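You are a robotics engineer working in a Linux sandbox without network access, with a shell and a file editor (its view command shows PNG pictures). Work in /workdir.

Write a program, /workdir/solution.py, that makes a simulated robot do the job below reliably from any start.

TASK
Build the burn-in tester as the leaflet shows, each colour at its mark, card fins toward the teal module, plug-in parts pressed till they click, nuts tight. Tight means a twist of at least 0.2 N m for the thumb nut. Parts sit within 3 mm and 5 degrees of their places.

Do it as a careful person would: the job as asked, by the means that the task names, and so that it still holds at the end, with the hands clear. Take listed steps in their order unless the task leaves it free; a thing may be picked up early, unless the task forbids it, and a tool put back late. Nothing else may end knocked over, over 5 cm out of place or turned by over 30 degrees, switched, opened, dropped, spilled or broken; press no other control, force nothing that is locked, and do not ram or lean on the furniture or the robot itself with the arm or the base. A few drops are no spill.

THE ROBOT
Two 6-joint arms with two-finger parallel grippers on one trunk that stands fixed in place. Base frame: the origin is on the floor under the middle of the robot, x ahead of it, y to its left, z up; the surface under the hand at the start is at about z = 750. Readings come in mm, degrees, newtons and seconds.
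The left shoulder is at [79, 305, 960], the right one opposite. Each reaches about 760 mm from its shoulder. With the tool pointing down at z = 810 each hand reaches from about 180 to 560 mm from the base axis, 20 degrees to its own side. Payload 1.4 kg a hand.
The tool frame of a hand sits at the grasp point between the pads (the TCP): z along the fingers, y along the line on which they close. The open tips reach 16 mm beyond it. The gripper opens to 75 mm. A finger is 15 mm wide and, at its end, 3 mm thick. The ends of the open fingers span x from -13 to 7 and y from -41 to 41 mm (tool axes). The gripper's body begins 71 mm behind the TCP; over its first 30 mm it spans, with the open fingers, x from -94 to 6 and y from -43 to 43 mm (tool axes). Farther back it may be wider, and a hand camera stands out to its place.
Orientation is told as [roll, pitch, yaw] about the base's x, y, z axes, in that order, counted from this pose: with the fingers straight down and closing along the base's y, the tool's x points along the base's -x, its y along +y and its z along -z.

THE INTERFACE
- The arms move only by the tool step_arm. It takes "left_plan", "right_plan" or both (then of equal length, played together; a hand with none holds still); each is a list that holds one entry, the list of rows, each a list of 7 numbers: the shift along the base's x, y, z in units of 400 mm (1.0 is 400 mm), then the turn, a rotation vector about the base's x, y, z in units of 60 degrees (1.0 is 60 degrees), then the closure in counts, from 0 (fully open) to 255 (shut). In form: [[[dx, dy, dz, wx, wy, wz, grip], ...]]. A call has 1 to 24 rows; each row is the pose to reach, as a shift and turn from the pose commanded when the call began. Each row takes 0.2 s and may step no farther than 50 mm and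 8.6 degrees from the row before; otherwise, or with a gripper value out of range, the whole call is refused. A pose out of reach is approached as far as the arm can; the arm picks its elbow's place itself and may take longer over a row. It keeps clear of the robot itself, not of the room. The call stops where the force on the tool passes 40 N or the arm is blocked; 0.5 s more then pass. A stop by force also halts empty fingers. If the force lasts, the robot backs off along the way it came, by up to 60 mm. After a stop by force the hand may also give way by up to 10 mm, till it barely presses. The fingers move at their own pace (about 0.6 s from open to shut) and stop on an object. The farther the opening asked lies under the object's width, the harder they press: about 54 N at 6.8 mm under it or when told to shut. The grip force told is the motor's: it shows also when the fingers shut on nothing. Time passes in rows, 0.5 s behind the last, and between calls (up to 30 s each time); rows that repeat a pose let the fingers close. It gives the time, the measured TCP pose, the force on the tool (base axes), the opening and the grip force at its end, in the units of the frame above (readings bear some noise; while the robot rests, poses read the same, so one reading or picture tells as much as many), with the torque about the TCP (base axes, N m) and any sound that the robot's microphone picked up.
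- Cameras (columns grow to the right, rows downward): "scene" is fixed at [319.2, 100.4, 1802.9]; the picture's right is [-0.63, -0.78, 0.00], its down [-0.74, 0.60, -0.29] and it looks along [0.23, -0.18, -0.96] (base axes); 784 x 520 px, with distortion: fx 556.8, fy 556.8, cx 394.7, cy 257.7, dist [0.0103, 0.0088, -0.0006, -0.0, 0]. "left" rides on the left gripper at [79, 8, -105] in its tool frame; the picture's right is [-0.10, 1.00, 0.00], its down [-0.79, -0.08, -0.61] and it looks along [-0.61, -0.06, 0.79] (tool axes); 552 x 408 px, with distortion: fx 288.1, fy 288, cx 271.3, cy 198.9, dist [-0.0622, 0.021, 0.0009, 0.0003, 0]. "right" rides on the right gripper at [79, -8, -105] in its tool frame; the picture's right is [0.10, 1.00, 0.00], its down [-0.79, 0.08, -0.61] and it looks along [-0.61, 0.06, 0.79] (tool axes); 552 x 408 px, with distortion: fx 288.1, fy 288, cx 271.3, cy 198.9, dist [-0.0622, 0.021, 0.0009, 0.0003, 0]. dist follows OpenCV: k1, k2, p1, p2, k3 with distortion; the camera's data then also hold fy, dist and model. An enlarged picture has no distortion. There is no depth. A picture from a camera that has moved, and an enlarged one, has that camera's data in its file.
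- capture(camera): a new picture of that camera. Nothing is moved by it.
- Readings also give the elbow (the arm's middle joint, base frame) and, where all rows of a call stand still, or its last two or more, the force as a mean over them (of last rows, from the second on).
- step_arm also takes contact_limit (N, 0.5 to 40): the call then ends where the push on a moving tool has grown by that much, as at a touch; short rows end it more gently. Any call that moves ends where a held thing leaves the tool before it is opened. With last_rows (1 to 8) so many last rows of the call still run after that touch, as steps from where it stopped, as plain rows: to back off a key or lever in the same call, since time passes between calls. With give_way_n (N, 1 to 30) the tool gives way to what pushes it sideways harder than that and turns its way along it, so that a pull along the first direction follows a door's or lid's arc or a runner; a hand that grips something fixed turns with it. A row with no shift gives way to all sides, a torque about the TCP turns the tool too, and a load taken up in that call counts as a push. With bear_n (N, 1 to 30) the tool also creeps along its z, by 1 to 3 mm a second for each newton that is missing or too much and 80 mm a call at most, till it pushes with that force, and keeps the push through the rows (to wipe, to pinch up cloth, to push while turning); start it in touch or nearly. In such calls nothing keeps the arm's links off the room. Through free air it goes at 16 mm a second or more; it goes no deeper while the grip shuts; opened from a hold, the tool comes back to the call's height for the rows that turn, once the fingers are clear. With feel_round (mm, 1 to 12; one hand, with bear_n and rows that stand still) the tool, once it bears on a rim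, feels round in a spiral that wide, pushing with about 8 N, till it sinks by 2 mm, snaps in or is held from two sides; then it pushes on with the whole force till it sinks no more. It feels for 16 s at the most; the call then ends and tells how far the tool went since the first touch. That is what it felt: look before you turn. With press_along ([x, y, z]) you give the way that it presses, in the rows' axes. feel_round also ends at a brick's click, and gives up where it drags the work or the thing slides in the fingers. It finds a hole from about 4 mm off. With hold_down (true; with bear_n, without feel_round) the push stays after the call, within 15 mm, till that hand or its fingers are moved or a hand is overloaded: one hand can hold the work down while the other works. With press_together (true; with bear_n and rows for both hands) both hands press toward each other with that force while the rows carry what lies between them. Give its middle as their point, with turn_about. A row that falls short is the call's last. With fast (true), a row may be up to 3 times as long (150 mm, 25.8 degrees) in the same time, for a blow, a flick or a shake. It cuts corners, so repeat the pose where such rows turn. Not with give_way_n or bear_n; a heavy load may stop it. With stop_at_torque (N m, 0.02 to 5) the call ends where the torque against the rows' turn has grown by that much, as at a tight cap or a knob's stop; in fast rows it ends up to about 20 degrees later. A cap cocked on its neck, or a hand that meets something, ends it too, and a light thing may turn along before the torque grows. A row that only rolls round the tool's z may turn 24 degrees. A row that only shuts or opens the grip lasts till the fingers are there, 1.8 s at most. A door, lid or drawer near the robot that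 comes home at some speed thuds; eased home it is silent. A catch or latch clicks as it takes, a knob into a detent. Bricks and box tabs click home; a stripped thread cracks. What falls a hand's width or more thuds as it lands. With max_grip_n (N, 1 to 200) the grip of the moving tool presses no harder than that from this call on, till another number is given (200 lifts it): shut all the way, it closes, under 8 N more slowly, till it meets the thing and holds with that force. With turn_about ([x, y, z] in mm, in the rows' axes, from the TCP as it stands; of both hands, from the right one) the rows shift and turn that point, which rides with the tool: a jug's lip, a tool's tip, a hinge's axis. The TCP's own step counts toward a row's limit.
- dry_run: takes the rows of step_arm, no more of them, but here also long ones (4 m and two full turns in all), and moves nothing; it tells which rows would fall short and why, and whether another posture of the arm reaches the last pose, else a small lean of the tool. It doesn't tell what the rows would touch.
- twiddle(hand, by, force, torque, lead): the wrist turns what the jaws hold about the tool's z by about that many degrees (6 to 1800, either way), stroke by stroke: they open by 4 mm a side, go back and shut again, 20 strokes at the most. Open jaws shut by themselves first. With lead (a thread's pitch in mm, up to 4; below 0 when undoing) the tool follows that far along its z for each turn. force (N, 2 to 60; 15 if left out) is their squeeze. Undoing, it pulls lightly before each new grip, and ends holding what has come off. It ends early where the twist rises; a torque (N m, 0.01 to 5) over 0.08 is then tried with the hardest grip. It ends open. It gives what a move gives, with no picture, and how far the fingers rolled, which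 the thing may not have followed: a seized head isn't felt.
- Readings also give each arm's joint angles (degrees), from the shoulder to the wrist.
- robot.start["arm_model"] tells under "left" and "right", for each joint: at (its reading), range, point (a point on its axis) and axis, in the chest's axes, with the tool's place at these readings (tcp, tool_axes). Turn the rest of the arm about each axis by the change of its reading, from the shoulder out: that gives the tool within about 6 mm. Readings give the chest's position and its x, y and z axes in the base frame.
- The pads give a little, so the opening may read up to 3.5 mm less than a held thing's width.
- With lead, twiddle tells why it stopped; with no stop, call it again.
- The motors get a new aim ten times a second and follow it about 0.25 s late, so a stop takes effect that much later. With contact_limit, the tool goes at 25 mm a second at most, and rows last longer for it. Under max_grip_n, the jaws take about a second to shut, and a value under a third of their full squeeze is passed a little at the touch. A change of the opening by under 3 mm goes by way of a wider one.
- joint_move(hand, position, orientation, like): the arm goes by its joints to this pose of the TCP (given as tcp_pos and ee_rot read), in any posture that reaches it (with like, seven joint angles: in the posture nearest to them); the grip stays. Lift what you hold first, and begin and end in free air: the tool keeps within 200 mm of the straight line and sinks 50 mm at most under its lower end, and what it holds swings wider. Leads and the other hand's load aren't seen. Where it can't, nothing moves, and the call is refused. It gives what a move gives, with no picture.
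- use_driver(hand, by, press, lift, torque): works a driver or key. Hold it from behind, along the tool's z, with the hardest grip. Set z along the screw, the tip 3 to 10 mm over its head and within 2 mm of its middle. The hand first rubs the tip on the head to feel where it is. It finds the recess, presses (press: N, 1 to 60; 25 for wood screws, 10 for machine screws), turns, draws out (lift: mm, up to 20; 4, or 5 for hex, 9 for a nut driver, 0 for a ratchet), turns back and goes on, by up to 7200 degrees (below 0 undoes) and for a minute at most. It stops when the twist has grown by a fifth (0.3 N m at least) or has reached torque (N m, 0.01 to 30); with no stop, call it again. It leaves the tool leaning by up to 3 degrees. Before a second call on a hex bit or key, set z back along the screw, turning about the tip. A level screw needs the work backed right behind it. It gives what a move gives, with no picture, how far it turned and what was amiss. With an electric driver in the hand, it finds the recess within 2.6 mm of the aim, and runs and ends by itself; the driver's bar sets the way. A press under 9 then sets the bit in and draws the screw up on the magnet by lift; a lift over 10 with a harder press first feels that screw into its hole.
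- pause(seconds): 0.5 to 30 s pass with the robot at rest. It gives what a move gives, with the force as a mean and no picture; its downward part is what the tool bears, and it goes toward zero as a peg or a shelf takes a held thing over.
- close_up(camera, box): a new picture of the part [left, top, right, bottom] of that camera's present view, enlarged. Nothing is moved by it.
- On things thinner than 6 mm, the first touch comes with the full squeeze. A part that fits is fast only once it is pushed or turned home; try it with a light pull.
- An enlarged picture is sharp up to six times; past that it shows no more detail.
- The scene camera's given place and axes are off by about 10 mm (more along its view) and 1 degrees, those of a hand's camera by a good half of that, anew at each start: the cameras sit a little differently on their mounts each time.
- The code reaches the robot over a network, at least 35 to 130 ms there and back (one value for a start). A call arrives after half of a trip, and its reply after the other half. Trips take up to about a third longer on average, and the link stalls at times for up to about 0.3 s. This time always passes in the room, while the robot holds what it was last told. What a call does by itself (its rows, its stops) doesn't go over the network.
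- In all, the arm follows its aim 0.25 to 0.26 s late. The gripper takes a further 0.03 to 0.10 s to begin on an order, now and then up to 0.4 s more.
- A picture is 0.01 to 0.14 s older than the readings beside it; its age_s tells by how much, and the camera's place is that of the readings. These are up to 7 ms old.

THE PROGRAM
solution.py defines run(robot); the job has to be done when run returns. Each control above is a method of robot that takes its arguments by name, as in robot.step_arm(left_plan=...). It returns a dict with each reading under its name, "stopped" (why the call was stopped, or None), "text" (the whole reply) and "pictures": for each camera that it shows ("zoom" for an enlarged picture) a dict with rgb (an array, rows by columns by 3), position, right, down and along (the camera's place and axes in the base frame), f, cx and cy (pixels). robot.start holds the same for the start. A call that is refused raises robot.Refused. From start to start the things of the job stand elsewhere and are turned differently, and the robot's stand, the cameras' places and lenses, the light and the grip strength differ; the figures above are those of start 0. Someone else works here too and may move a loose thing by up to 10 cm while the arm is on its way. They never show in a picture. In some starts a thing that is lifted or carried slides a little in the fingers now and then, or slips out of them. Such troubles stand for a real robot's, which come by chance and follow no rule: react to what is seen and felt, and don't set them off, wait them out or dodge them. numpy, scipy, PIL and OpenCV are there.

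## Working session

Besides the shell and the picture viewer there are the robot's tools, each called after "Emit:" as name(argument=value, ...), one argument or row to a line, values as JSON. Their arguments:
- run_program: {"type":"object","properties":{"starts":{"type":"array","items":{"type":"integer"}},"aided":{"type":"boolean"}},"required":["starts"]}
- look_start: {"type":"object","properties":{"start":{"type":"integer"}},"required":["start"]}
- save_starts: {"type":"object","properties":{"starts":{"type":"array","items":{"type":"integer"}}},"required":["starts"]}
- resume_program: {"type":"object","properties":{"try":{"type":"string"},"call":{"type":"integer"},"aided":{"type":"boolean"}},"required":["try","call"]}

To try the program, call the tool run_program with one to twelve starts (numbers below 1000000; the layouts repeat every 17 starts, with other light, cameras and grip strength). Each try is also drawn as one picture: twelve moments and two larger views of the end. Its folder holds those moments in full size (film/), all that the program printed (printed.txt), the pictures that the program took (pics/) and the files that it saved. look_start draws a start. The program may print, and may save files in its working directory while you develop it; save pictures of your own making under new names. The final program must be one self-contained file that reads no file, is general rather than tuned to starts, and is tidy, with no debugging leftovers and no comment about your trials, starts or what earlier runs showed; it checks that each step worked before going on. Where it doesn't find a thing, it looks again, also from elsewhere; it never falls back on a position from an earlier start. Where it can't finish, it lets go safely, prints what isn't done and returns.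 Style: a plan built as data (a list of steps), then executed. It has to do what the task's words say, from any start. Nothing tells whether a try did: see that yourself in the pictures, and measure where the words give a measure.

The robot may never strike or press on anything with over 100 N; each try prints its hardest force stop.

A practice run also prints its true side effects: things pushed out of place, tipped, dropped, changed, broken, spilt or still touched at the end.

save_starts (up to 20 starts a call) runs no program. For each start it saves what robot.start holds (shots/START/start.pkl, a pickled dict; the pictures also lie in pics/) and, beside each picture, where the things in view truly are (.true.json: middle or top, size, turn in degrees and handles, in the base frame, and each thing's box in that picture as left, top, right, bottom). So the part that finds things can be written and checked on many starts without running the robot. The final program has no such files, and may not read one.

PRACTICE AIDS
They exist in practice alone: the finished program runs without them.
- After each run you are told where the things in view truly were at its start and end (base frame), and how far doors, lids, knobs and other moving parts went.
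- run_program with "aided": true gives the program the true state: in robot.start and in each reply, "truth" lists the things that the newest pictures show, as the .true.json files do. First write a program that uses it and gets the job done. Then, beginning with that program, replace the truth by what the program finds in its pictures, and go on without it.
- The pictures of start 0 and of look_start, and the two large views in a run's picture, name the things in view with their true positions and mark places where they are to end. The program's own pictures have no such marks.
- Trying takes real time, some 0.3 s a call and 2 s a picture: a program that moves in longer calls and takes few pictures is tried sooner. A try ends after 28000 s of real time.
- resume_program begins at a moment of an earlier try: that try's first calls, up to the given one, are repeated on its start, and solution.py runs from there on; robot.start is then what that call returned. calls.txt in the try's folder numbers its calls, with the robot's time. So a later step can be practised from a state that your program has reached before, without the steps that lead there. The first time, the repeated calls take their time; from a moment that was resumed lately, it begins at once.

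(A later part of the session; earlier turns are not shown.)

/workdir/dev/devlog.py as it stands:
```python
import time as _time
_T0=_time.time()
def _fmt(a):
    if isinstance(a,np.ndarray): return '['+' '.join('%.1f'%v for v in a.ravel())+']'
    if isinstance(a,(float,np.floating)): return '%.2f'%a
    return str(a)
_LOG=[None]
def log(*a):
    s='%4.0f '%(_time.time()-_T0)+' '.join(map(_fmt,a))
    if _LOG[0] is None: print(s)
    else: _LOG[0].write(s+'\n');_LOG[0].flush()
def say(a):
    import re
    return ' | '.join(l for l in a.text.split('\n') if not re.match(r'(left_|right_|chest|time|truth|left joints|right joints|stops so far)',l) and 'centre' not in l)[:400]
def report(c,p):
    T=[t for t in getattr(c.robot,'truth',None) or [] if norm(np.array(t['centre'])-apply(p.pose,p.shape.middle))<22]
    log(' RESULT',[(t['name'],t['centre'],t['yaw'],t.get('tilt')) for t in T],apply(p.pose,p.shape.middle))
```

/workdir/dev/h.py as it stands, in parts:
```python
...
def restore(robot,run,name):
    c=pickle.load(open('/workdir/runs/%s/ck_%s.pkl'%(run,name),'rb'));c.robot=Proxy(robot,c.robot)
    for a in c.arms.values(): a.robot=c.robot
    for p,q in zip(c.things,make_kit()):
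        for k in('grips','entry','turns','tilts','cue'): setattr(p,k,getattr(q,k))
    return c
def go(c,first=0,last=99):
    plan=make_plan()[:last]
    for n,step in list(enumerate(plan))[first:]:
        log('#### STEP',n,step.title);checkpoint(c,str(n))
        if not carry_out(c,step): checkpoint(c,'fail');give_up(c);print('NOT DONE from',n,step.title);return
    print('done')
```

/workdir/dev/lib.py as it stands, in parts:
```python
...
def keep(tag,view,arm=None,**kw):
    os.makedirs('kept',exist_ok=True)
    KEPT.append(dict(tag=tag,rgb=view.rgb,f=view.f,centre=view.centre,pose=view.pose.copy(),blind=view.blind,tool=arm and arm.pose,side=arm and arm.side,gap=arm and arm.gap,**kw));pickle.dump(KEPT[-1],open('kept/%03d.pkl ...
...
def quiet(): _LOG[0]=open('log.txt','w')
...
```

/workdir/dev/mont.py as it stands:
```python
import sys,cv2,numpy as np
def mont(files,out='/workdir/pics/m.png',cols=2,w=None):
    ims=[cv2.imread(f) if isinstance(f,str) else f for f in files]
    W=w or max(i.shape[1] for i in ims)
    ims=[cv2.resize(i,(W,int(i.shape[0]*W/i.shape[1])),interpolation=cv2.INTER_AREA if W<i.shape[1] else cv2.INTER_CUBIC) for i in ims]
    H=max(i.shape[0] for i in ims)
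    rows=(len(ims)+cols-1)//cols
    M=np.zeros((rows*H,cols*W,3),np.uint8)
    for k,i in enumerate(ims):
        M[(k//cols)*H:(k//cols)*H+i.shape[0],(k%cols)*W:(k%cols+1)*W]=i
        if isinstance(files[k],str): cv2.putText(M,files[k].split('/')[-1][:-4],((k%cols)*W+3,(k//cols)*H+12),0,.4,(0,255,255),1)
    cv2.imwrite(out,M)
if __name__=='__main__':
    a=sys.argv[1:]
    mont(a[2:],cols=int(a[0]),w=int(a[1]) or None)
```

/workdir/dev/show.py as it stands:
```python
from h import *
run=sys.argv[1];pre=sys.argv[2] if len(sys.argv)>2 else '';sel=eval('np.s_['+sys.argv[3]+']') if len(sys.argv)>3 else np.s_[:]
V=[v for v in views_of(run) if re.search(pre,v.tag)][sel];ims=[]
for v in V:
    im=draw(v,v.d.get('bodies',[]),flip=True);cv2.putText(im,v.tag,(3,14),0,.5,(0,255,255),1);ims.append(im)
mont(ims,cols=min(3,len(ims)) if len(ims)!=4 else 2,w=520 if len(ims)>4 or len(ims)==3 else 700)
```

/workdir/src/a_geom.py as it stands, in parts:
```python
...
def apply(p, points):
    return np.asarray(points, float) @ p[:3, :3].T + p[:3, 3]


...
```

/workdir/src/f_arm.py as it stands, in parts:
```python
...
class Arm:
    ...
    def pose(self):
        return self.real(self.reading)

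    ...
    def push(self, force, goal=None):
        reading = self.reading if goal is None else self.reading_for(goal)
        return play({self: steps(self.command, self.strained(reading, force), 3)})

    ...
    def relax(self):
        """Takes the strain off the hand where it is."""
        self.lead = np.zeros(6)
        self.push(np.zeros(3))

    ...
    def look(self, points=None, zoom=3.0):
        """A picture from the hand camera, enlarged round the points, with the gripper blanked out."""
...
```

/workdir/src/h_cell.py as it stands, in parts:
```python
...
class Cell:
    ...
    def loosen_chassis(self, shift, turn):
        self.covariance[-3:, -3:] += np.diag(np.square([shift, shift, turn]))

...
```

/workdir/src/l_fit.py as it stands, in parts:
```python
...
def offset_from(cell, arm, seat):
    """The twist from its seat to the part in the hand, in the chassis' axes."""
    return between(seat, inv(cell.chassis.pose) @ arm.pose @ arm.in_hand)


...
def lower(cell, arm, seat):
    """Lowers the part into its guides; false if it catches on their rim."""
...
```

```bash
cd /workdir; grep -v locate runs/021_start3/log.txt | cut -c1-170 | sed -n 1,60p; grep -c snap runs/021_start*/trace.txt; grep -h -o "heard[^|]*" runs/021_start*/trace.txt | sort | uniq -c
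```

```text
   0 #### STEP 0 find the chassis and read its marks
   0 CHECKPOINT 0 0
  17 right fingers 0.82 [0.4 -6.6 9.9 0.6 0.4 -0.4]
  19 right chassis 0.90 649 [9.1 3.6 9.0 -1.7 -3.3 0.4] 1.24
  24 right chassis 0.82 678 [-0.8 3.4 -1.2 0.6 0.4 0.2] 1.05
  29 right chassis 0.93 691 [3.8 -1.6 0.2 0.2 -0.3 -0.0] 4.86
  41 left fingers 0.87 [-1.7 -2.8 1.8 -0.2 0.2 0.2]
  42 left chassis 0.88 543 [8.8 -12.3 8.3 0.1 -1.3 -1.4] 0.94
  47 left chassis 0.79 619 [5.8 -1.8 -0.6 -0.1 -0.2 -0.3] 4.48
  51 left chassis 0.92 664 [4.3 -0.1 -1.9 -0.4 0.4 0.1] 13.69
  51 marks {'module': ('grey', 'teal'), 'card': ('red', 'yellow', 'green', 'white', 'orange'), 'fuse': ('purple', 'orange', 'orange', 'purple', 'orange')}
  61 chassis [565.1 -104.8 0.0 0.0 0.0 -0.5] [-4.9 0.4 -6.8 0.2 -0.5 -0.8]
  61 #### STEP 1 find the edges of the bench
  61 CHECKPOINT 1 28
  63 bench 210.00 -585.00
  63 #### STEP 2 find the parts
  63 CHECKPOINT 2 29
  94 #### STEP 3 draw the chassis within reach
  94 CHECKPOINT 3 41
  94 lane 26.35 26.35 0
 107 left chassis 0.87 470 [2.2 0.5 -2.0 0.1 -0.1 0.3] 6.60
 108 right chassis 0.88 524 [1.1 0.6 0.3 -0.1 -0.1 -0.1] 1.26
 111 gaps [10.6, 10.6] [1.3 -0.1 0.0]
 118 lag [9.0 1.7 0.0] [array([ 6.1, -3.9, -3.8]), array([3.1, 0.8, 0.2])]
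 126 left chassis 0.87 457 [-0.6 0.6 -0.8 0.0 0.1 -2.1] 1.52
 127 right chassis 0.90 510 [0.6 0.4 0.6 0.0 -0.0 -0.2] 0.58
 127 chassis [398.7 -70.3 0.0 0.0 0.0 -2.3]
 171 #### STEP 4 fit module 2 of 2
 171 CHECKPOINT 4 69
 171 ==  teal module right 30 12 0.00
 177 inspect teal module right 0.92 125 [2.4 -0.4 -2.1 -0.3 -0.0 0.5]
 180  at [2.6 -0.5 1.7 -0.1 -0.6 -0.1]
 186  gripped [2.5 0.9 1.8 -0.0 -0.4 0.1] 29.00
 194  in hand 1.00 75 [0.6 0.1 -1.4 0.4 0.2 0.1]
 195 right chassis 0.89 579 [0.2 -0.4 -0.5 0.1 0.1 0.2] 1.09
 199  in hand 0.88 52 [1.1 -0.2 -2.0 1.0 1.7 0.3]
 199 right chassis 0.88 302 [-0.1 -1.0 -0.3 -0.1 0.3 -0.2] 3.31
 204  settled [0.0 0.0 0.0] [-0.1 0.3 9.0 0.3 0.1 -0.2]
 206  down [0.2 1.1 4.0 0.3 -0.3 0.1] [0.6 -0.1 3.8] 0
 207  press [-0.6 1.2 2.5 0.4 -0.2 0.3] [-2.3 -1.8 9.9] 0
 208  press [-1.3 1.3 1.7 0.4 -0.2 0.4] [-0.7 -1.0 13.1] 0
 209  press [-2.9 0.5 0.1 0.3 -0.1 0.4] [-4.6 -2.2 18.7] 0
 214  in hand 0.90 54 [1.1 -0.2 -2.0 1.0 1.7 0.4]
 214 right chassis 0.89 312 [0.2 -0.6 -0.7 -0.1 0.2 -0.1] 1.61
 219  settled [1.2 0.0 0.0] [1.9 -0.8 8.9 -0.2 0.0 -0.2]
 221  down [0.4 0.4 5.9 -0.0 0.0 -0.1] [-2.3 -0.9 7.0] 0
 222  press [-1.0 2.6 4.7 0.4 0.0 0.3] [-3.9 -2.0 9.7] 0
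 223  press [-1.3 1.4 4.2 0.5 0.2 0.3] [0.6 0.7 12.7] 0
 224  press [-1.7 1.4 2.9 0.7 0.2 0.3] [-2.3 -0.6 19.9] 0
 229  in hand 0.87 48 [1.3 -0.1 -2.6 0.5 1.5 0.2]
 230 right chassis 0.88 303 [-0.7 1.4 -0.4 -0.1 0.2 0.2] 2.56
 234  settled [-1.2 -0.4 0.0] [-1.6 -0.3 9.2 -0.0 0.1 0.1]
 235  down [0.4 0.0 5.4 -0.1 0.1 0.0] [-2.1 -1.2 5.7] 0
 236  press [-0.1 -0.3 4.5 0.0 0.3 -0.1] [-1.4 -0.1 9.8] 0
 237  press [-0.8 -0.2 3.5 -0.1 0.1 0.0] [-2.6 -0.7 13.9] 0
 239  press [-2.0 -0.3 2.7 -0.0 0.3 0.2] [-0.6 -1.3 17.1] 0
 244  in hand 1.00 55 [1.3 -0.1 -2.5 0.6 1.5 0.2]
 244 right chassis 0.90 362 [0.3 -0.9 -0.2 -0.0 0.2 -0.1] 1.08
 250  settled [1.2 0.4 0.0] [0.8 0.1 8.5 -0.2 0.1 -0.1]
 251  down [0.1 0.4 6.2 -0.2 0.0 -0.1] [-1.1 -1.1 7.9] 0
runs/021_start0/trace.txt:16
runs/021_start11/trace.txt:0
runs/021_start3/trace.txt:0
     16 heard: snap
```

```bash
cd /workdir; grep -v locate runs/021_start0/log.txt | sed -n '/STEP 4/,/STEP 6/p' | cut -c1-150 | grep -E "settled|down|press|in hand|RESULT"; for s in 11 3; do echo; awk '/settled/{a=$0} / down /{d=$0} /press/{n++; if(n%3==0){split(a,A,"[][]");split(d,D,"[][]");split($0,P,"[][]");split(A[4],x," ");split(D[2],y," ");split(P[2],z," ");printf "(%s,%s):%s>%s  ",x[1],x[2],y[3],z[3]}}' runs/021_start$s/log.txt; done; cd dev; python show.py 021_start11 "held teal" 0:6
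```

```text
 197  in hand 0.92 72 [0.1 -0.0 -0.7 0.4 1.0 0.6]
 203  in hand 1.00 55 [1.0 0.0 -3.5 0.0 -0.7 0.2]
 208  settled [0.0 0.0 0.0] [-0.0 0.3 8.9 -0.1 0.1 0.1]
 209  down [0.8 -0.1 5.3 -0.3 -0.2 0.2] [-2.0 -0.6 7.5] 0
 211  press [-0.8 -0.2 4.5 -0.4 0.0 0.3] [0.4 -0.2 8.2] 0
 213  press [-4.0 -0.8 -0.0 -0.6 0.7 0.1] [4.9 0.3 10.3] 1
 217  RESULT [('network module', [356.0, -176.0, 776.0], -92.0, 1)] [347.5 -176.2 776.4]
 235  in hand 0.91 60 [0.3 -0.1 -0.7 0.2 1.2 -0.4]
 240  in hand 1.00 58 [0.7 -0.2 -2.5 0.2 0.0 -0.3]
 243  settled [0.0 0.0 0.0] [0.4 -0.0 8.1 -0.1 0.0 0.1]
 244  down [1.4 -0.3 5.7 0.2 -0.2 -0.1] [0.5 0.8 2.8] 1
 246  press [0.2 -1.1 3.5 0.1 0.1 0.0] [0.5 -0.6 8.9] 0
 248  press [-2.0 -1.8 2.0 -0.1 0.5 -0.1] [0.0 1.2 13.3] 0
 249  press [-4.6 -3.0 -3.5 -0.3 1.1 0.2] [0.7 3.0 17.6] 1
 254  RESULT [('power module', [362.0, 36.0, 776.0], -92.0, 0)] [353.7 36.4 776.4]

(-1.2,-0.6):4.1>1.6  (0.0,0.3):5.4>2.5  (1.6,-0.6):6.2>3.4  (-0.9,1.9):4.3>1.5  (0.6,0.6):6.1>3.2  (0.8,-0.8):6.3>3.4  (-1.3,0.9):4.8>1.9  (1.3,0.6):6.7>3.8  (-3.1,0.1):5.4>2.8  (-0.7,-2.0):4.8>2.1  (2.6,0.8):6.4>3.4  (-2.5,-1.7):5.3>2.6  (0.6,0.2):4.8>1.8  (0.2,0.4):5.4>2.0  (-0.1,-0.4):6.5>1.7  (0.4,0.8):8.7>5.9  (-0.7,1.1):10.5>7.2  (-1.2,0.2):8.2>5.2  (0.8,0.0):9.8>6.9  (-1.2,-1.5):8.0>5.1  (2.0,-0.6):9.9>6.9  (1.9,0.7):9.4>5.9  (-0.7,-1.9):8.1>5.4  (0.5,-0.6):10.5>7.5  (-0.8,-0.7):7.9>4.9  (1.0,1.3):9.2>7.0  (0.2,-0.1):8.5>5.4  (-0.3,0.7):10.5>7.6  (2.5,-0.3):9.5>6.0  (-1.2,0.9):7.9>5.1  (2.5,0.7):9.4>5.8  (1.4,0.0):8.9>6.3  (0.4,-1.5):8.4>5.8  (-0.9,-0.1):9.1>6.5  (-1.8,-0.2):6.6>3.6  (3.4,-0.3):10.5>6.2  (-2.3,-0.9):12.0>7.3  (0.6,0.5):8.8>5.9  (-2.1,-0.6):8.7>6.1  (-0.9,-0.5):8.0>5.2  (-1.4,-0.3):12.0>9.1  (-2.0,-3.3):8.2>5.4  (0.3,-1.5):7.3>4.1  (1.9,-0.1):8.6>6.2  (-0.3,-0.1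):8.3>5.0  (-0.4,1.3):7.6>4.7  (-4.1,-0.1):11.4>9.2  (-2.6,0.4):6.9>3.7  (-0.3,0.3):8.1>5.5  (1.9,0.3):11.8>7.4  (1.1,0.1):8.1>4.8  (-3.0,-0.7):6.3>3.5  (-1.4,-0.6):12.4>8.5  (0.5,-0.7):8.4>5.3  (-1.7,0.5):4.6>1.3  (-1.5,-0.8):13.5>10.9  (-2.8,0.6):7.8>4.5  (0.6,0.3):9.5>6.7  (0.5,1.9):11.5>7.9  (-1.4,-2.2):8.2>5.6  
(-0.1,0.3):4.0>0.1  (1.9,-0.8):5.9>2.9  (-1.6,-0.3):5.4>2.7  (0.8,0.1):6.2>3.6  (0.2,-1.6):4.8>1.7  (-0.8,1.5):5.2>2.6  (2.4,1.4):7.1>4.6  (2.5,-0.0):5.1>3.1  (-0.7,-1.0):4.2>1.8  (-0.2,1.9):6.4>3.8  (0.8,0.8):5.5>3.0  (-2.2,1.4):5.5>3.1  (0.3,0.1):7.8>5.2  (-2.4,-0.3):5.0>2.9  (-1.9,0.4):7.7>4.7  (1.2,0.2):5.7>2.7  (-1.4,-1.1):7.6>4.5  (-1.1,-0.1):5.0>2.1  (-0.2,0.8):5.9>3.4  (-0.7,-1.6):5.0>2.0  (0.6,-1.9):8.4>6.2  (1.2,-0.7):8.1>6.2  (0.3,1.5):7.6>4.6  (2.7,0.9):7.7>4.7  (-0.6,0.1):4.3>2.0  (-0.5,0.1):8.5>6.2  (0.8,-0.8):6.7>4.4  (0.6,0.7):6.0>2.6  (1.6,0.2):6.1>3.2  (-2.2,0.1):8.0>5.6  (0.6,-1.5):6.2>3.6  (-0.3,-0.8):4.4>2.0  (-1.3,-1.1):7.1>4.3  (-0.2,1.5):5.7>3.2  (-0.2,0.9):8.0>5.7  (-1.1,1.5):5.0>1.5  (-0.5,-0.9):4.2>0.9  (0.4,0.5):5.5>2.9  (-0.9,0.2):4.4>2.1  (1.2,-0.3):6.7>3.6  (-1.7,-0.7):4.9>2.6  (1.8,1.4):5.8>3.0  (0.0,1.2):8.0>5.6  (-2.0,0.4):5.0>2.3  (2.2,0.0):6.9>4.7  (-0.2,-0.9):3.9>1.5  (0.7,-0.9):5.6>2.6  (-2.0,0.9):6.9>4.5  (-0.7,-0.0):4.3>1.7  (0.4,-0.5):8.9>6.3  (-0.1,1.0):6.1>3.4  (0.8,0.7):5.7>2.8  (0.6,-1.2):9.3>6.9  (1.9,-0.1):6.2>3.5  (-2.8,0.2):4.8>2.6  (-1.6,0.4):4.8>2.4  (-0.9,-1.6):4.4>1.9  (-2.3,-1.6):3.7>0.9  (2.6,1.4):6.8>3.8  (-0.4,1.9):3.5>1.0  
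```

View /workdir/pics/m.png

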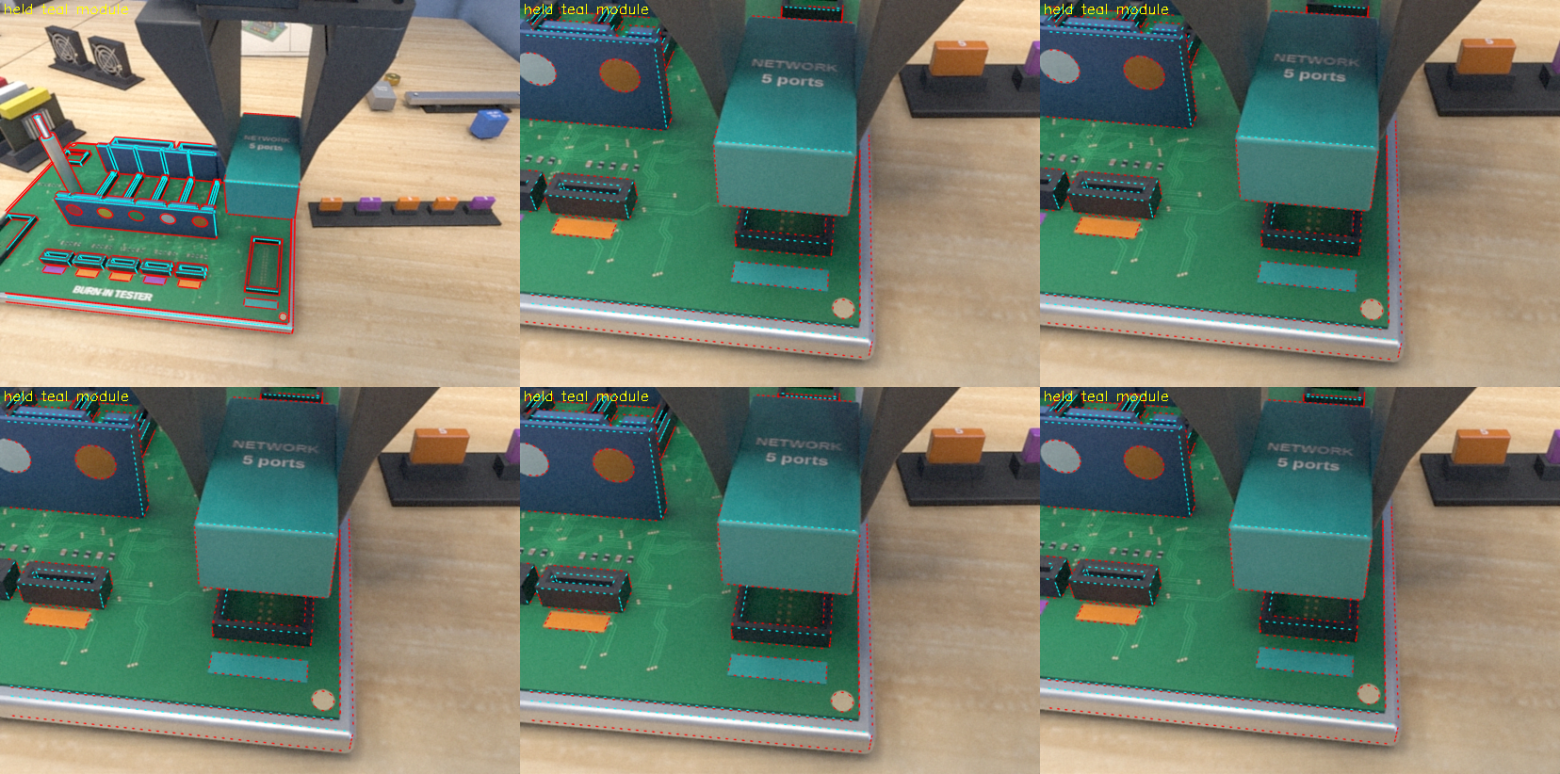

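```bash
cd /workdir; cat > solution.py <<'E'
import sys;sys.path.insert(0,'/workdir/dev')
from h import *
import lib
def plug_in(cell, arm, seat):
    clicks = arm.clicks
    lower(cell, arm, seat)
    start = arm.pose
    for force in (9, 15, 21, 25, 29, 33, 37):
        ok=arm.push(-Z * force, start)
        log(' press',force, offset_from(cell, arm, seat), arm.force, arm.clicks - clicks,say(arm))
        if force in(21,33): keep('p%d'%force,arm.look(apply(arm.pose,CUBE*35),4),arm,bodies=[cell.chassis.body,(arm.held.shape,arm.pose@arm.in_hand)])
        if arm.clicks > clicks or not ok: break
    arm.relax()
    cell.loosen_chassis(1.0, 0.3)
    N[0]+=1
    if N[0]>4: raise SystemExit
    return arm.clicks > clicks
N=[0]
lib.plug_in=plug_in
def run(robot):
    quiet()
    try: go(restore(robot,'021_start11','4'),4,8)
    except SystemExit: pass
E
grep -v locate runs/021_start0/log.txt | sed -n '/STEP 6/,$p' | cut -c1-170 | grep -E "STEP|==|hops|RESULT|TROUBLE|gripped|SEATED" | grep -v "STEP" | head -90
```

```text
 254 ==  relay right 28 12 0.00
 264  gripped [2.0 -0.3 1.7 0.0 -0.3 -0.1] 27.20
 288  hops 0
 292  SEATED relay 0.95 [0.4 -0.0 0.5 0.1 -1.2 -0.2]
 292  RESULT [('plug-in relay', [459.0, -179.0, 780.0], -92.0, 0)] [450.0 -180.0 780.4]
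 292 ==  relay right 28 18 3.00
 300  gripped [1.8 0.3 1.8 -0.1 -0.4 0.0] 27.00
 327  hops 0
 330  SEATED relay 1.00 [0.7 0.0 0.7 0.1 -3.3 0.0]
 330  RESULT [('plug-in relay', [465.0, 32.0, 780.0], -92.0, 2)] [456.8 32.4 780.4]
 330 ==  fan left 60 35 12.21
 341  gripped [0.9 0.2 0.1 0.0 0.2 -0.2] 59.10
 377  hops 0
 383  SEATED fan 0.98 [0.1 0.0 0.1 -0.1 -0.5 0.2]
 383  RESULT [('fan cartridge', [474.0, -110.0, 793.0], -91.0, 0)] [465.3 -110.7 793.6]
 383 ==  fan left 60 40 15.83
 395  gripped [1.7 0.1 1.3 -0.0 -0.2 -0.1] 59.10
 458  hops 1
 467  SEATED fan 1.00 [0.2 -1.4 0.3 -0.0 -0.2 0.2]
 467  RESULT [('fan cartridge', [476.0, -38.0, 793.0], -92.0, 0)] [467.2 -37.3 793.6]
 467 ==  orange card left 11.70 30 18.93
 475  gripped [0.7 1.3 0.3 -0.0 -0.1 -0.1] 11.20
 504  hops 0
 507  SEATED orange card 0.86 [-0.0 0.6 0.8 0.1 -0.4 0.1]
 507  RESULT [('orange computer card', [414.0, -124.0, 797.0], -92.0, 1)] [404.7 -125.0 797.0]
 507 ==  white card left 11.70 24 6.00
 514  gripped [0.9 0.5 0.6 0.2 -0.1 0.0] 11.20
 547  hops 0
 551  SEATED white card 0.89 [-0.1 0.4 0.2 -0.2 0.7 0.1]
 551  RESULT [('white computer card', [415.0, -98.0, 797.0], -92.0, 0)] [405.6 -98.8 797.0]
 551 ==  green card left 11.70 18 3.00
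 558  gripped [-1.2 -0.1 -1.2 0.0 0.0 -0.2] 11.20
 587  hops 0
 590  SEATED green card 0.83 [-0.0 0.3 -0.2 -0.4 0.5 -0.1]
 590  RESULT [('green computer card', [416.0, -72.0, 797.0], -92.0, 0)] [406.7 -73.0 797.0]
 590 ==  yellow card left 11.70 12 0.00
 596  gripped [0.2 1.2 0.3 0.1 0.2 0.1] 11.20
 622  hops 0
 625  SEATED yellow card 0.92 [0.1 0.2 -0.1 -0.3 0.1 0.2]
 625  RESULT [('yellow computer card', [417.0, -46.0, 797.0], -92.0, 1)] [407.5 -46.8 797.0]
 626 ==  red card left 11.70 12 12.58
 633  gripped [-1.1 1.4 -0.1 0.5 0.0 0.1] 11.20
 666  hops 0
 670  SEATED red card 0.88 [0.1 0.3 -0.5 -0.2 0.5 0.1]
 670  RESULT [('red computer card', [418.0, -20.0, 797.0], -92.0, 0)] [408.5 -20.7 797.0]
 670 ==  orange fuse right 5.10 12 0.00
 680  gripped [0.3 0.7 0.1 -0.1 -0.1 0.3] 4.40
 709  hops 0
 712  SEATED orange fuse 0.84 [-0.8 -0.0 0.6 0.6 1.4 -0.3]
 712  RESULT [('orange blade fuse', [345.0, -122.0, 773.0], -92.0, 0)] [335.2 -121.7 773.5]
 712 ==  purple fuse right 5.10 12 0.00
 719  gripped [0.1 0.6 -1.0 -0.1 0.5 -0.0] 4.40
 769  hops 1
 772  SEATED purple fuse 0.70 [-0.2 0.1 0.2 1.4 0.4 0.1]
 772  RESULT [('purple blade fuse', [345.0, -96.0, 773.0], -92.0, 0)] [336.0 -94.2 773.5]
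 772 ==  orange fuse right 5.10 12 0.00
 779  gripped [0.4 0.1 0.5 0.2 -0.1 0.0] 4.40
 841  hops 1
 845  SEATED orange fuse 0.93 [-0.7 0.0 1.1 1.7 2.3 0.2]
 845  RESULT [('orange blade fuse', [346.0, -70.0, 775.0], -91.0, 0)] [336.6 -67.7 773.5]
 845 ==  orange fuse right 5.10 12 0.00
 853  gripped [0.1 -0.2 -0.5 0.2 -0.1 -0.1] 7.00
 853 TROUBLE fit fuse 2 of 5 the fingers missed the orange fuse
 878 ==  orange fuse right 5.10 12 0.00
 888  gripped [0.3 -0.3 -0.2 -0.1 -0.3 0.2] 6.80
 888 TROUBLE fit fuse 2 of 5 the fingers missed the orange fuse
 920 ==  orange fuse right 5.10 12 0.00
 928  gripped [0.8 0.8 0.8 0.1 0.0 -0.1] 4.40
 959  hops 0
 965  SEATED orange fuse 0.98 [-1.1 -0.0 1.1 2.1 2.0 0.0]
 965  RESULT [] [338.4 -43.3 773.5]
 965 ==  purple fuse right 5.10 6 3.00
 973  gripped [-1.0 -0.3 -1.1 -0.0 0.3 -0.2] 4.40
1005  hops 0
1010  SEATED purple fuse 0.89 [-0.9 0.1 1.4 2.5 1.1 -0.8]
1010  RESULT [('purple blade fuse', [348.0, -19.0, 775.0], -92.0, 2)] [339.4 -17.6 773.5]
1011 == stage bar right 0 -26 [380.0 -340.0 0.0 0.0 0.0 165.0]
1021  gripped [-0.1 0.1 2.2 0.0 -0.2 0.0] 22.40
1025 TROUBLE fit bar 1 of 1 the right arm was stopped on its way
1053 == drag bar right -50
1082 == drag bar right -50
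1089 TROUBLE fit bar 1 of 1 the bar has moved
1138 == drag bar right -50
1178 == drag bar right -50
1187 TROUBLE fit bar 1 of 1 the bar has moved
1234 == drag bar right -50
1272 == drag bar right -50
1313 == drag bar right -50
1322 TROUBLE fit bar 1 of 1 the bar has moved
1374 == drag bar right -50
```

Emit:
resume_program(
  try="021_start11",
  call=81,
  aided=true,
)

```text
start 11: the program ran to its end; ended at 224 s after 105 calls; force stops 0; side effects: br net is still touched; br base is still touched; picture: runs/022_start11/film.png
truly, at the start (base frame, mm): retaining bar middle [655.0, -404.0, 766.0], turned -81.0 degrees; fan cartridge middle [691.0, 224.0, 784.0], turned -110.0 degrees; fan cartridge middle [658.0, 134.0, 784.0], turned -110.0 degrees; plug-in relay middle [579.0, -401.0, 767.0], turned -77.0 degrees; plug-in relay middle [522.0, -491.0, 767.0], turned -99.0 degrees; power module middle [645.0, -278.0, 763.0], turned -88.0 degrees; network module middle [568.0, -265.0, 763.0], turned -83.0 degrees; red computer card middle [495.0, 191.0, 786.0], turned -106.0 degrees; yellow computer card middle [477.0, 129.0, 786.0], turned -106.0 degrees; green computer card middle [512.0, 253.0, 786.0], turned -106.0 degrees; white computer card middle [486.0, 160.0, 786.0], turned -106.0 degrees; orange computer card middle [503.0, 222.0, 786.0], turned -106.0 degrees; purple blade fuse middle [435.0, -200.0, 764.0], turned -89.0 degrees; orange blade fuse middle [435.0, -164.0, 764.0], turned -89.0 degrees; orange blade fuse middle [435.0, -236.0, 764.0], turned -89.0 degrees; purple blade fuse middle [436.0, -308.0, 764.0], turned -89.0 degrees
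truly, at the end (base frame, mm): retaining bar middle [655.0, -404.0, 766.0], turned -81.0 degrees; fan cartridge middle [691.0, 224.0, 784.0], turned -110.0 degrees; fan cartridge middle [658.0, 134.0, 784.0], turned -110.0 degrees; plug-in relay middle [579.0, -401.0, 767.0], turned -77.0 degrees; power module middle [645.0, -278.0, 763.0], turned -88.0 degrees; network module middle [350.0, -138.0, 779.0], turned -89.0 degrees; red computer card middle [495.0, 191.0, 786.0], turned -106.0 degrees; yellow computer card middle [477.0, 129.0, 786.0], turned -106.0 degrees; green computer card middle [512.0, 253.0, 786.0], turned -106.0 degrees; white computer card middle [486.0, 160.0, 786.0], turned -106.0 degrees; orange computer card middle [503.0, 222.0, 786.0], turned -106.0 degrees; purple blade fuse middle [423.0, -228.0, 764.0], turned -82.0 degrees; orange blade fuse middle [417.0, -192.0, 764.0], turned -82.0 degrees; orange blade fuse middle [428.0, -264.0, 764.0], turned -82.0 degrees; purple blade fuse middle [438.0, -335.0, 764.0], turned -82.0 degrees; orange blade fuse middle [433.0, -299.0, 764.0], turned -82.0 degrees
```

```bash
cd /workdir; grep -E "settled|down|press|in hand|RESULT" runs/022_start11/log.txt | cut -c1-190; cd dev; python show.py 022_start11 "^p" 0:4
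```

```text
 386  in hand 0.97 70 [-0.7 0.2 -0.2 -0.0 0.2 0.2]
 398  in hand 0.94 67 [0.2 -0.0 -2.0 0.1 0.8 0.1]
 411  settled [0.0 0.0 0.0] [0.2 0.8 9.0 0.2 -0.1 0.1]
 413  down [0.2 -0.4 5.7 -0.0 -0.2 -0.2] [-1.0 -1.4 5.2] 0
 414  press 9 [0.0 -1.3 4.8 -0.5 -0.2 -0.6] [-0.8 0.0 9.2] 0 
 415  press 15 [-0.1 -1.2 3.8 -0.5 -0.4 -0.6] [-2.2 -0.9 15.6] 0 
 417  press 21 [-0.5 -2.9 2.7 -0.6 -0.3 -0.7] [-2.6 -0.9 18.9] 0 
 419  press 25 [-1.5 -3.0 2.0 -0.8 -0.2 -1.0] [-7.0 -2.1 22.9] 0 
 420  press 29 [-3.7 -3.3 -1.3 -1.1 0.2 -0.7] [-3.8 -2.7 25.9] 0 
 422  press 33 [-6.1 -5.8 -3.2 -1.4 0.6 -0.9] [-5.0 -1.9 26.0] 0 
 424  press 37 [-5.8 -5.7 -4.1 -1.4 0.4 -0.9] [-5.0 -2.2 31.0] 0 
 429  in hand 0.93 66 [0.1 -0.1 -1.7 0.2 1.0 0.2]
 431  settled [-0.4 -0.4 0.0] [-1.1 -0.4 8.7 -0.0 0.0 -0.0]
 432  down [0.4 0.9 5.2 0.1 0.0 -0.0] [-1.3 -1.0 5.8] 0
 433  press 9 [-0.4 -0.3 4.8 -0.3 0.4 -0.1] [-3.8 -1.2 7.0] 0 
 434  press 15 [-0.8 0.1 4.0 -0.3 0.3 0.0] [-2.4 -0.4 13.4] 0 
 435  press 21 [-1.4 -1.0 3.0 -0.3 0.4 -0.2] [-2.4 -1.4 21.1] 0 
 437  press 25 [-2.0 -0.7 2.0 -0.2 0.6 -0.4] [-3.8 -0.9 22.8] 0 
 438  press 29 [-5.7 -1.0 -0.8 -0.5 1.0 -0.1] [-3.2 -1.3 26.0] 0 
 439  press 33 [-7.2 -1.9 -2.9 -0.8 1.3 -0.2] [-0.3 -1.0 26.7] 0 
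 441  press 37 [-7.4 -2.0 -3.5 -0.9 1.3 -0.2] [-1.0 -0.6 29.6] 0 
 446  in hand 0.93 66 [0.1 -0.0 -1.7 0.1 1.0 0.1]
 453  settled [0.8 -0.4 0.0] [0.8 -0.1 9.7 -0.0 -0.1 0.0]
 455  down [1.0 -0.6 5.4 0.1 -0.1 -0.1] [-5.2 -3.6 6.6] 0
 456  press 9 [0.0 -0.7 4.9 0.1 0.2 -0.2] [-4.7 -2.0 10.4] 0 
 457  press 15 [-0.8 -0.1 3.7 -0.0 0.3 -0.1] [-3.4 -2.5 14.8] 0 
 458  press 21 [-1.4 -1.4 2.7 -0.0 0.3 -0.1] [-6.3 -3.6 19.8] 0 
 460  press 25 [-1.6 -1.7 1.9 0.2 0.3 -0.0] [-4.8 0.2 22.5] 0 
 461  press 29 [-4.2 -1.7 -1.8 -0.2 0.9 0.1] [-5.7 -2.4 25.8] 0 
 462  press 33 [-6.3 -3.6 -3.3 -0.3 1.3 -0.0] [-6.4 -2.4 27.5] 0 
 464  press 37 [-6.4 -3.2 -4.3 -0.3 1.0 -0.0] [-3.6 -1.5 31.6] 0 
 468  in hand 0.97 68 [0.1 -0.1 -1.7 0.2 1.0 0.2]
 473  settled [0.0 -1.2 0.0] [-0.0 -1.3 9.6 0.0 0.1 0.0]
 474  down [0.2 0.9 5.0 0.4 0.1 0.1] [-0.4 0.8 2.9] 0
 475  press 9 [-0.8 0.5 4.0 0.3 0.3 0.2] [-2.6 -1.1 8.6] 0 
 476  press 15 [-1.8 1.7 2.6 0.4 0.1 0.5] [0.7 0.2 14.1] 0 
 478  press 21 [-1.9 0.0 1.6 0.3 0.2 0.3] [-2.1 0.3 18.9] 0 
 480  press 25 [-3.0 -0.7 0.7 0.3 0.3 0.4] [-2.1 0.4 20.5] 0 
 481  press 29 [-5.0 -1.5 -1.6 0.1 0.7 0.4] [-2.7 0.2 24.3] 0 
 482  press 33 [-7.3 -3.0 -4.6 -0.1 1.0 0.5] [-1.4 1.0 25.7] 0 
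 484  press 37 [-7.6 -3.2 -5.8 -0.1 1.0 0.5] [-2.0 1.2 29.3] 0 
 489  in hand 0.86 61 [0.1 -0.1 -1.6 0.3 1.0 0.2]
 493  settled [-1.2 0.8 0.0] [-1.0 1.2 9.3 0.2 -0.0 0.0]
 494  down [0.2 -0.2 4.6 -0.1 -0.0 0.0] [-1.8 -1.8 4.8] 0
 495  press 9 [-0.9 0.2 4.0 -0.2 0.0 0.0] [0.1 -0.8 8.5] 0 
 496  press 15 [-1.0 -0.3 2.9 -0.3 0.0 -0.1] [-0.6 -1.3 14.2] 0 
 498  press 21 [-1.9 -1.4 2.0 -0.5 0.2 -0.2] [-2.0 -1.7 19.4] 0 
 500  press 25 [-3.5 -3.2 0.2 -0.6 0.4 -0.3] [0.1 0.4 23.2] 0 
 501  press 29 [-5.4 -3.0 -2.0 -0.8 0.7 -0.1] [-3.1 -1.7 25.6] 0 
 503  press 33 [-7.3 -4.0 -4.3 -1.1 1.1 -0.1] [-3.9 -2.2 26.4] 0 
 505  press 37 [-7.8 -3.7 -4.9 -1.2 1.0 -0.2] [-4.2 -2.1 30.6] 0 
```

View /workdir/pics/m.png

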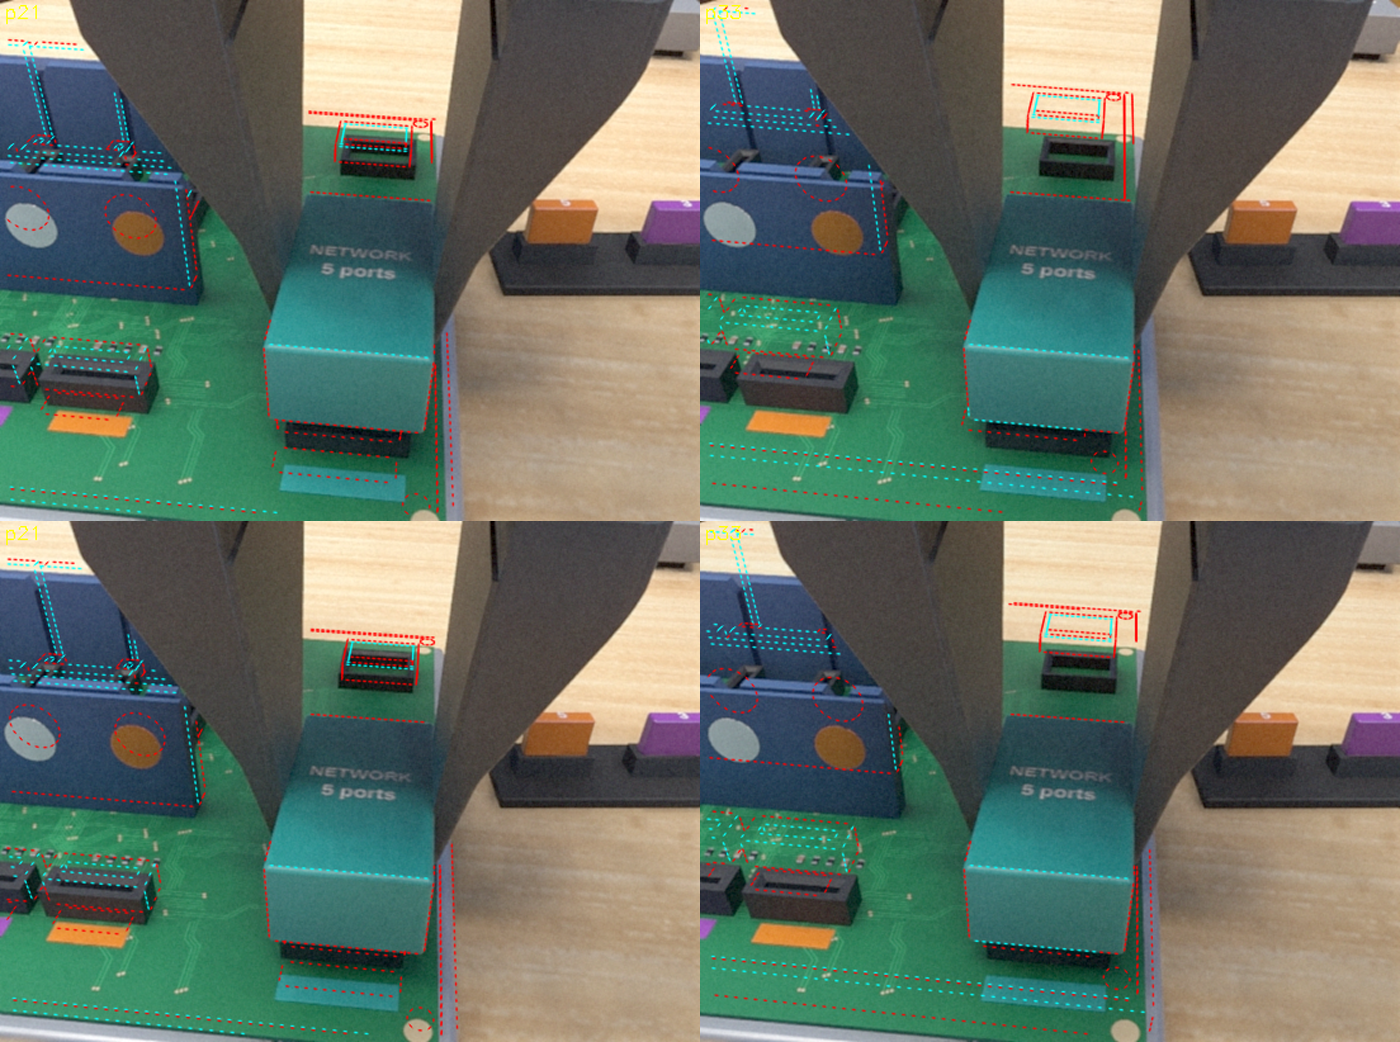

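```bash
cd /workdir; sed -n 14,34p runs/022_start11/trace.txt | cut -c1-260 | sed 's/.*-> //'; echo; n=$(grep -n snap runs/021_start0/trace.txt | head -1 | cut -d: -f1); sed -n $((n-4)),$((n+2))p runs/021_start0/trace.txt | sed 's/.*-> //' | cut -c1-200; grep fingers runs/021_start0/log.txt | head -2; ls runs/022_start11 runs/022_start11/film
```

```text
t138.5 [345.2, -131.8, 819.9] [2.9, -13.9, 0.1] F[1.7, 0.7, 2.1] T[-0.05, 0.03, 0.04] g28.9/58.0 
t139.4 [346.3, -130.7, 805.0] [2.9, -14.0, 0.6] F[0.3, 0.4, 0.9] T[-0.03, 0.05, -0.01] g28.9/58.2 

t141.0 [348.3, -130.2, 798.2] [2.6, -14.3, 0.2] F[0.0, 0.1, 3.1] T[-0.02, 0.08, 0.06] g28.9/57.4 
t141.8 [348.8, -130.8, 796.2] [2.9, -14.4, -0.4] F[3.0, 1.6, -0.4] T[-0.08, 0.02, -0.04] g28.9/58.0 
t142.8 [348.9, -130.4, 798.0] [3.0, -14.6, 0.3] F[-0.5, 0.2, 0.7] T[-0.03, 0.02, -0.03] g28.9/58.0 
t143.5 [347.0, -130.7, 795.8] [2.7, -14.4, 0.1] F[-4.6, -3.6, 0.3] T[0.07, -0.03, 0.07] g28.9/57.5 
t144.6 [348.3, -130.5, 799.2] [3.0, -14.6, 0.2] F[-5.5, -2.3, 0.2] T[0.04, -0.08, 0.04] g28.9/58.1 
t145.4 [348.3, -129.3, 796.8] [3.1, -14.6, 0.2] F[-4.2, -2.6, 1.5] T[-0.02, -0.01, -0.01] g28.9/58.3 
t146.7 [348.5, -129.6, 793.5] [2.9, -14.7, -0.1] F[-1.0, -1.4, 5.2] T[0.1, -0.18, 0.01] g28.9/58.1 
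t147.9 [348.3, -130.3, 792.5] [2.4, -14.7, -0.4] F[-0.8, 0.0, 9.2] T[0.2, -0.41, -0.03] g28.9/58.2 
t149.1 [348.1, -130.1, 791.5] [2.4, -14.9, -0.4] F[-2.2, -0.9, 15.6] T[0.38, -0.92, -0.01] g28.9/58.1 
t150.2 [347.8, -131.8, 790.4] [2.3, -14.8, -0.5] F[-2.6, -0.9, 18.9] T[0.47, -1.16, 0.03] g28.9/58.5 

t151.5 [346.8, -131.8, 789.6] [2.1, -14.7, -0.7] F[-7.0, -2.1, 22.9] T[0.6, -1.42, -0.12] g28.9/57.8 
t152.6 [344.7, -132.0, 786.2] [1.8, -14.3, -0.4] F[-3.8, -2.7, 25.9] T[0.71, -1.35, -0.03] g28.9/58.3 
t153.8 [342.6, -134.4, 784.2] [1.5, -13.9, -0.5] F[-5.0, -1.9, 26.0] T[0.68, -1.54, -0.03] g28.9/57.9 

t155.0 [342.8, -134.3, 783.3] [1.5, -14.1, -0.5] F[-5.0, -2.2, 31.0] T[0.93, -2.08, -0.03] g28.9/57.8 
t156.2 [348.9, -129.2, 792.2] [2.4, -15.8, -0.7] F[-4.7, -2.6, 2.6] T[0.13, -0.37, 0.07] g28.9/58.0 
t157.1 [349.0, -128.9, 800.4] [2.2, -15.7, -0.8] F[0.5, 0.0, -2.2] T[0.0, -0.06, 0.03] g28.9/58.0 

t122.3 [354.5, -169.5, 798.9] [3.3, -25.1, -5.6] F[1.6, 0.9, 1.1] T[-0.01, 0.06, 0.01] g29.1/54.2 
t123.1 [353.2, -169.6, 795.1] [3.0, -24.6, -5.1] F[-1.5, -0.4, 1.7] T[-0.05, 0.03, 0.0] g29.1/53.7 
t124.3 [353.9, -169.6, 791.5] [2.8, -24.9, -5.0] F[-2.0, -0.6, 7.5] T[0.02, 0.01, 0.03] g29.1/54.2 
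t125.5 [352.3, -169.6, 790.7] [2.7, -24.7, -4.8] F[0.4, -0.2, 8.2] T[-0.07, -0.03, 0.06] g29.1/54.1 
t126.7 [349.4, -170.0, 786.1] [2.4, -24.0, -4.9] F[4.9, 0.3, 10.3] T[0.04, -0.13, 0.12] g29.1/53.7 heard: snap
t128.0 [352.3, -169.4, 788.2] [2.6, -24.7, -5.1] F[1.5, -0.9, 1.8] T[0.06, -0.01, 0.06] g29.1/53.4 
t129.0 [351.9, -169.7, 787.7] [2.6, -24.7, -5.0] F[1.5, -0.8, 0.8] T[0.0, 0.03, 0.02] g37.0/0.0 
  17 right fingers 0.74 [-1.2 -1.0 1.0 -0.3 0.6 0.1]
  46 left fingers 0.83 [-6.6 0.3 1.4 0.2 0.5 -0.0]
runs/022_start11:
calls.txt
ck_4.pkl
film
film.png
kept
log.txt
pics
printed.txt
solution.py
trace.txt

runs/022_start11/film:
00_0s.png
01_16s.png
02_30s.png
03_52s.png
04_69s.png
05_87s.png
06_105s.png
07_125s.png
08_149s.png
09_175s.png
10_195s.png
11_224s.png
```

View /workdir/runs/022_start11/film.png

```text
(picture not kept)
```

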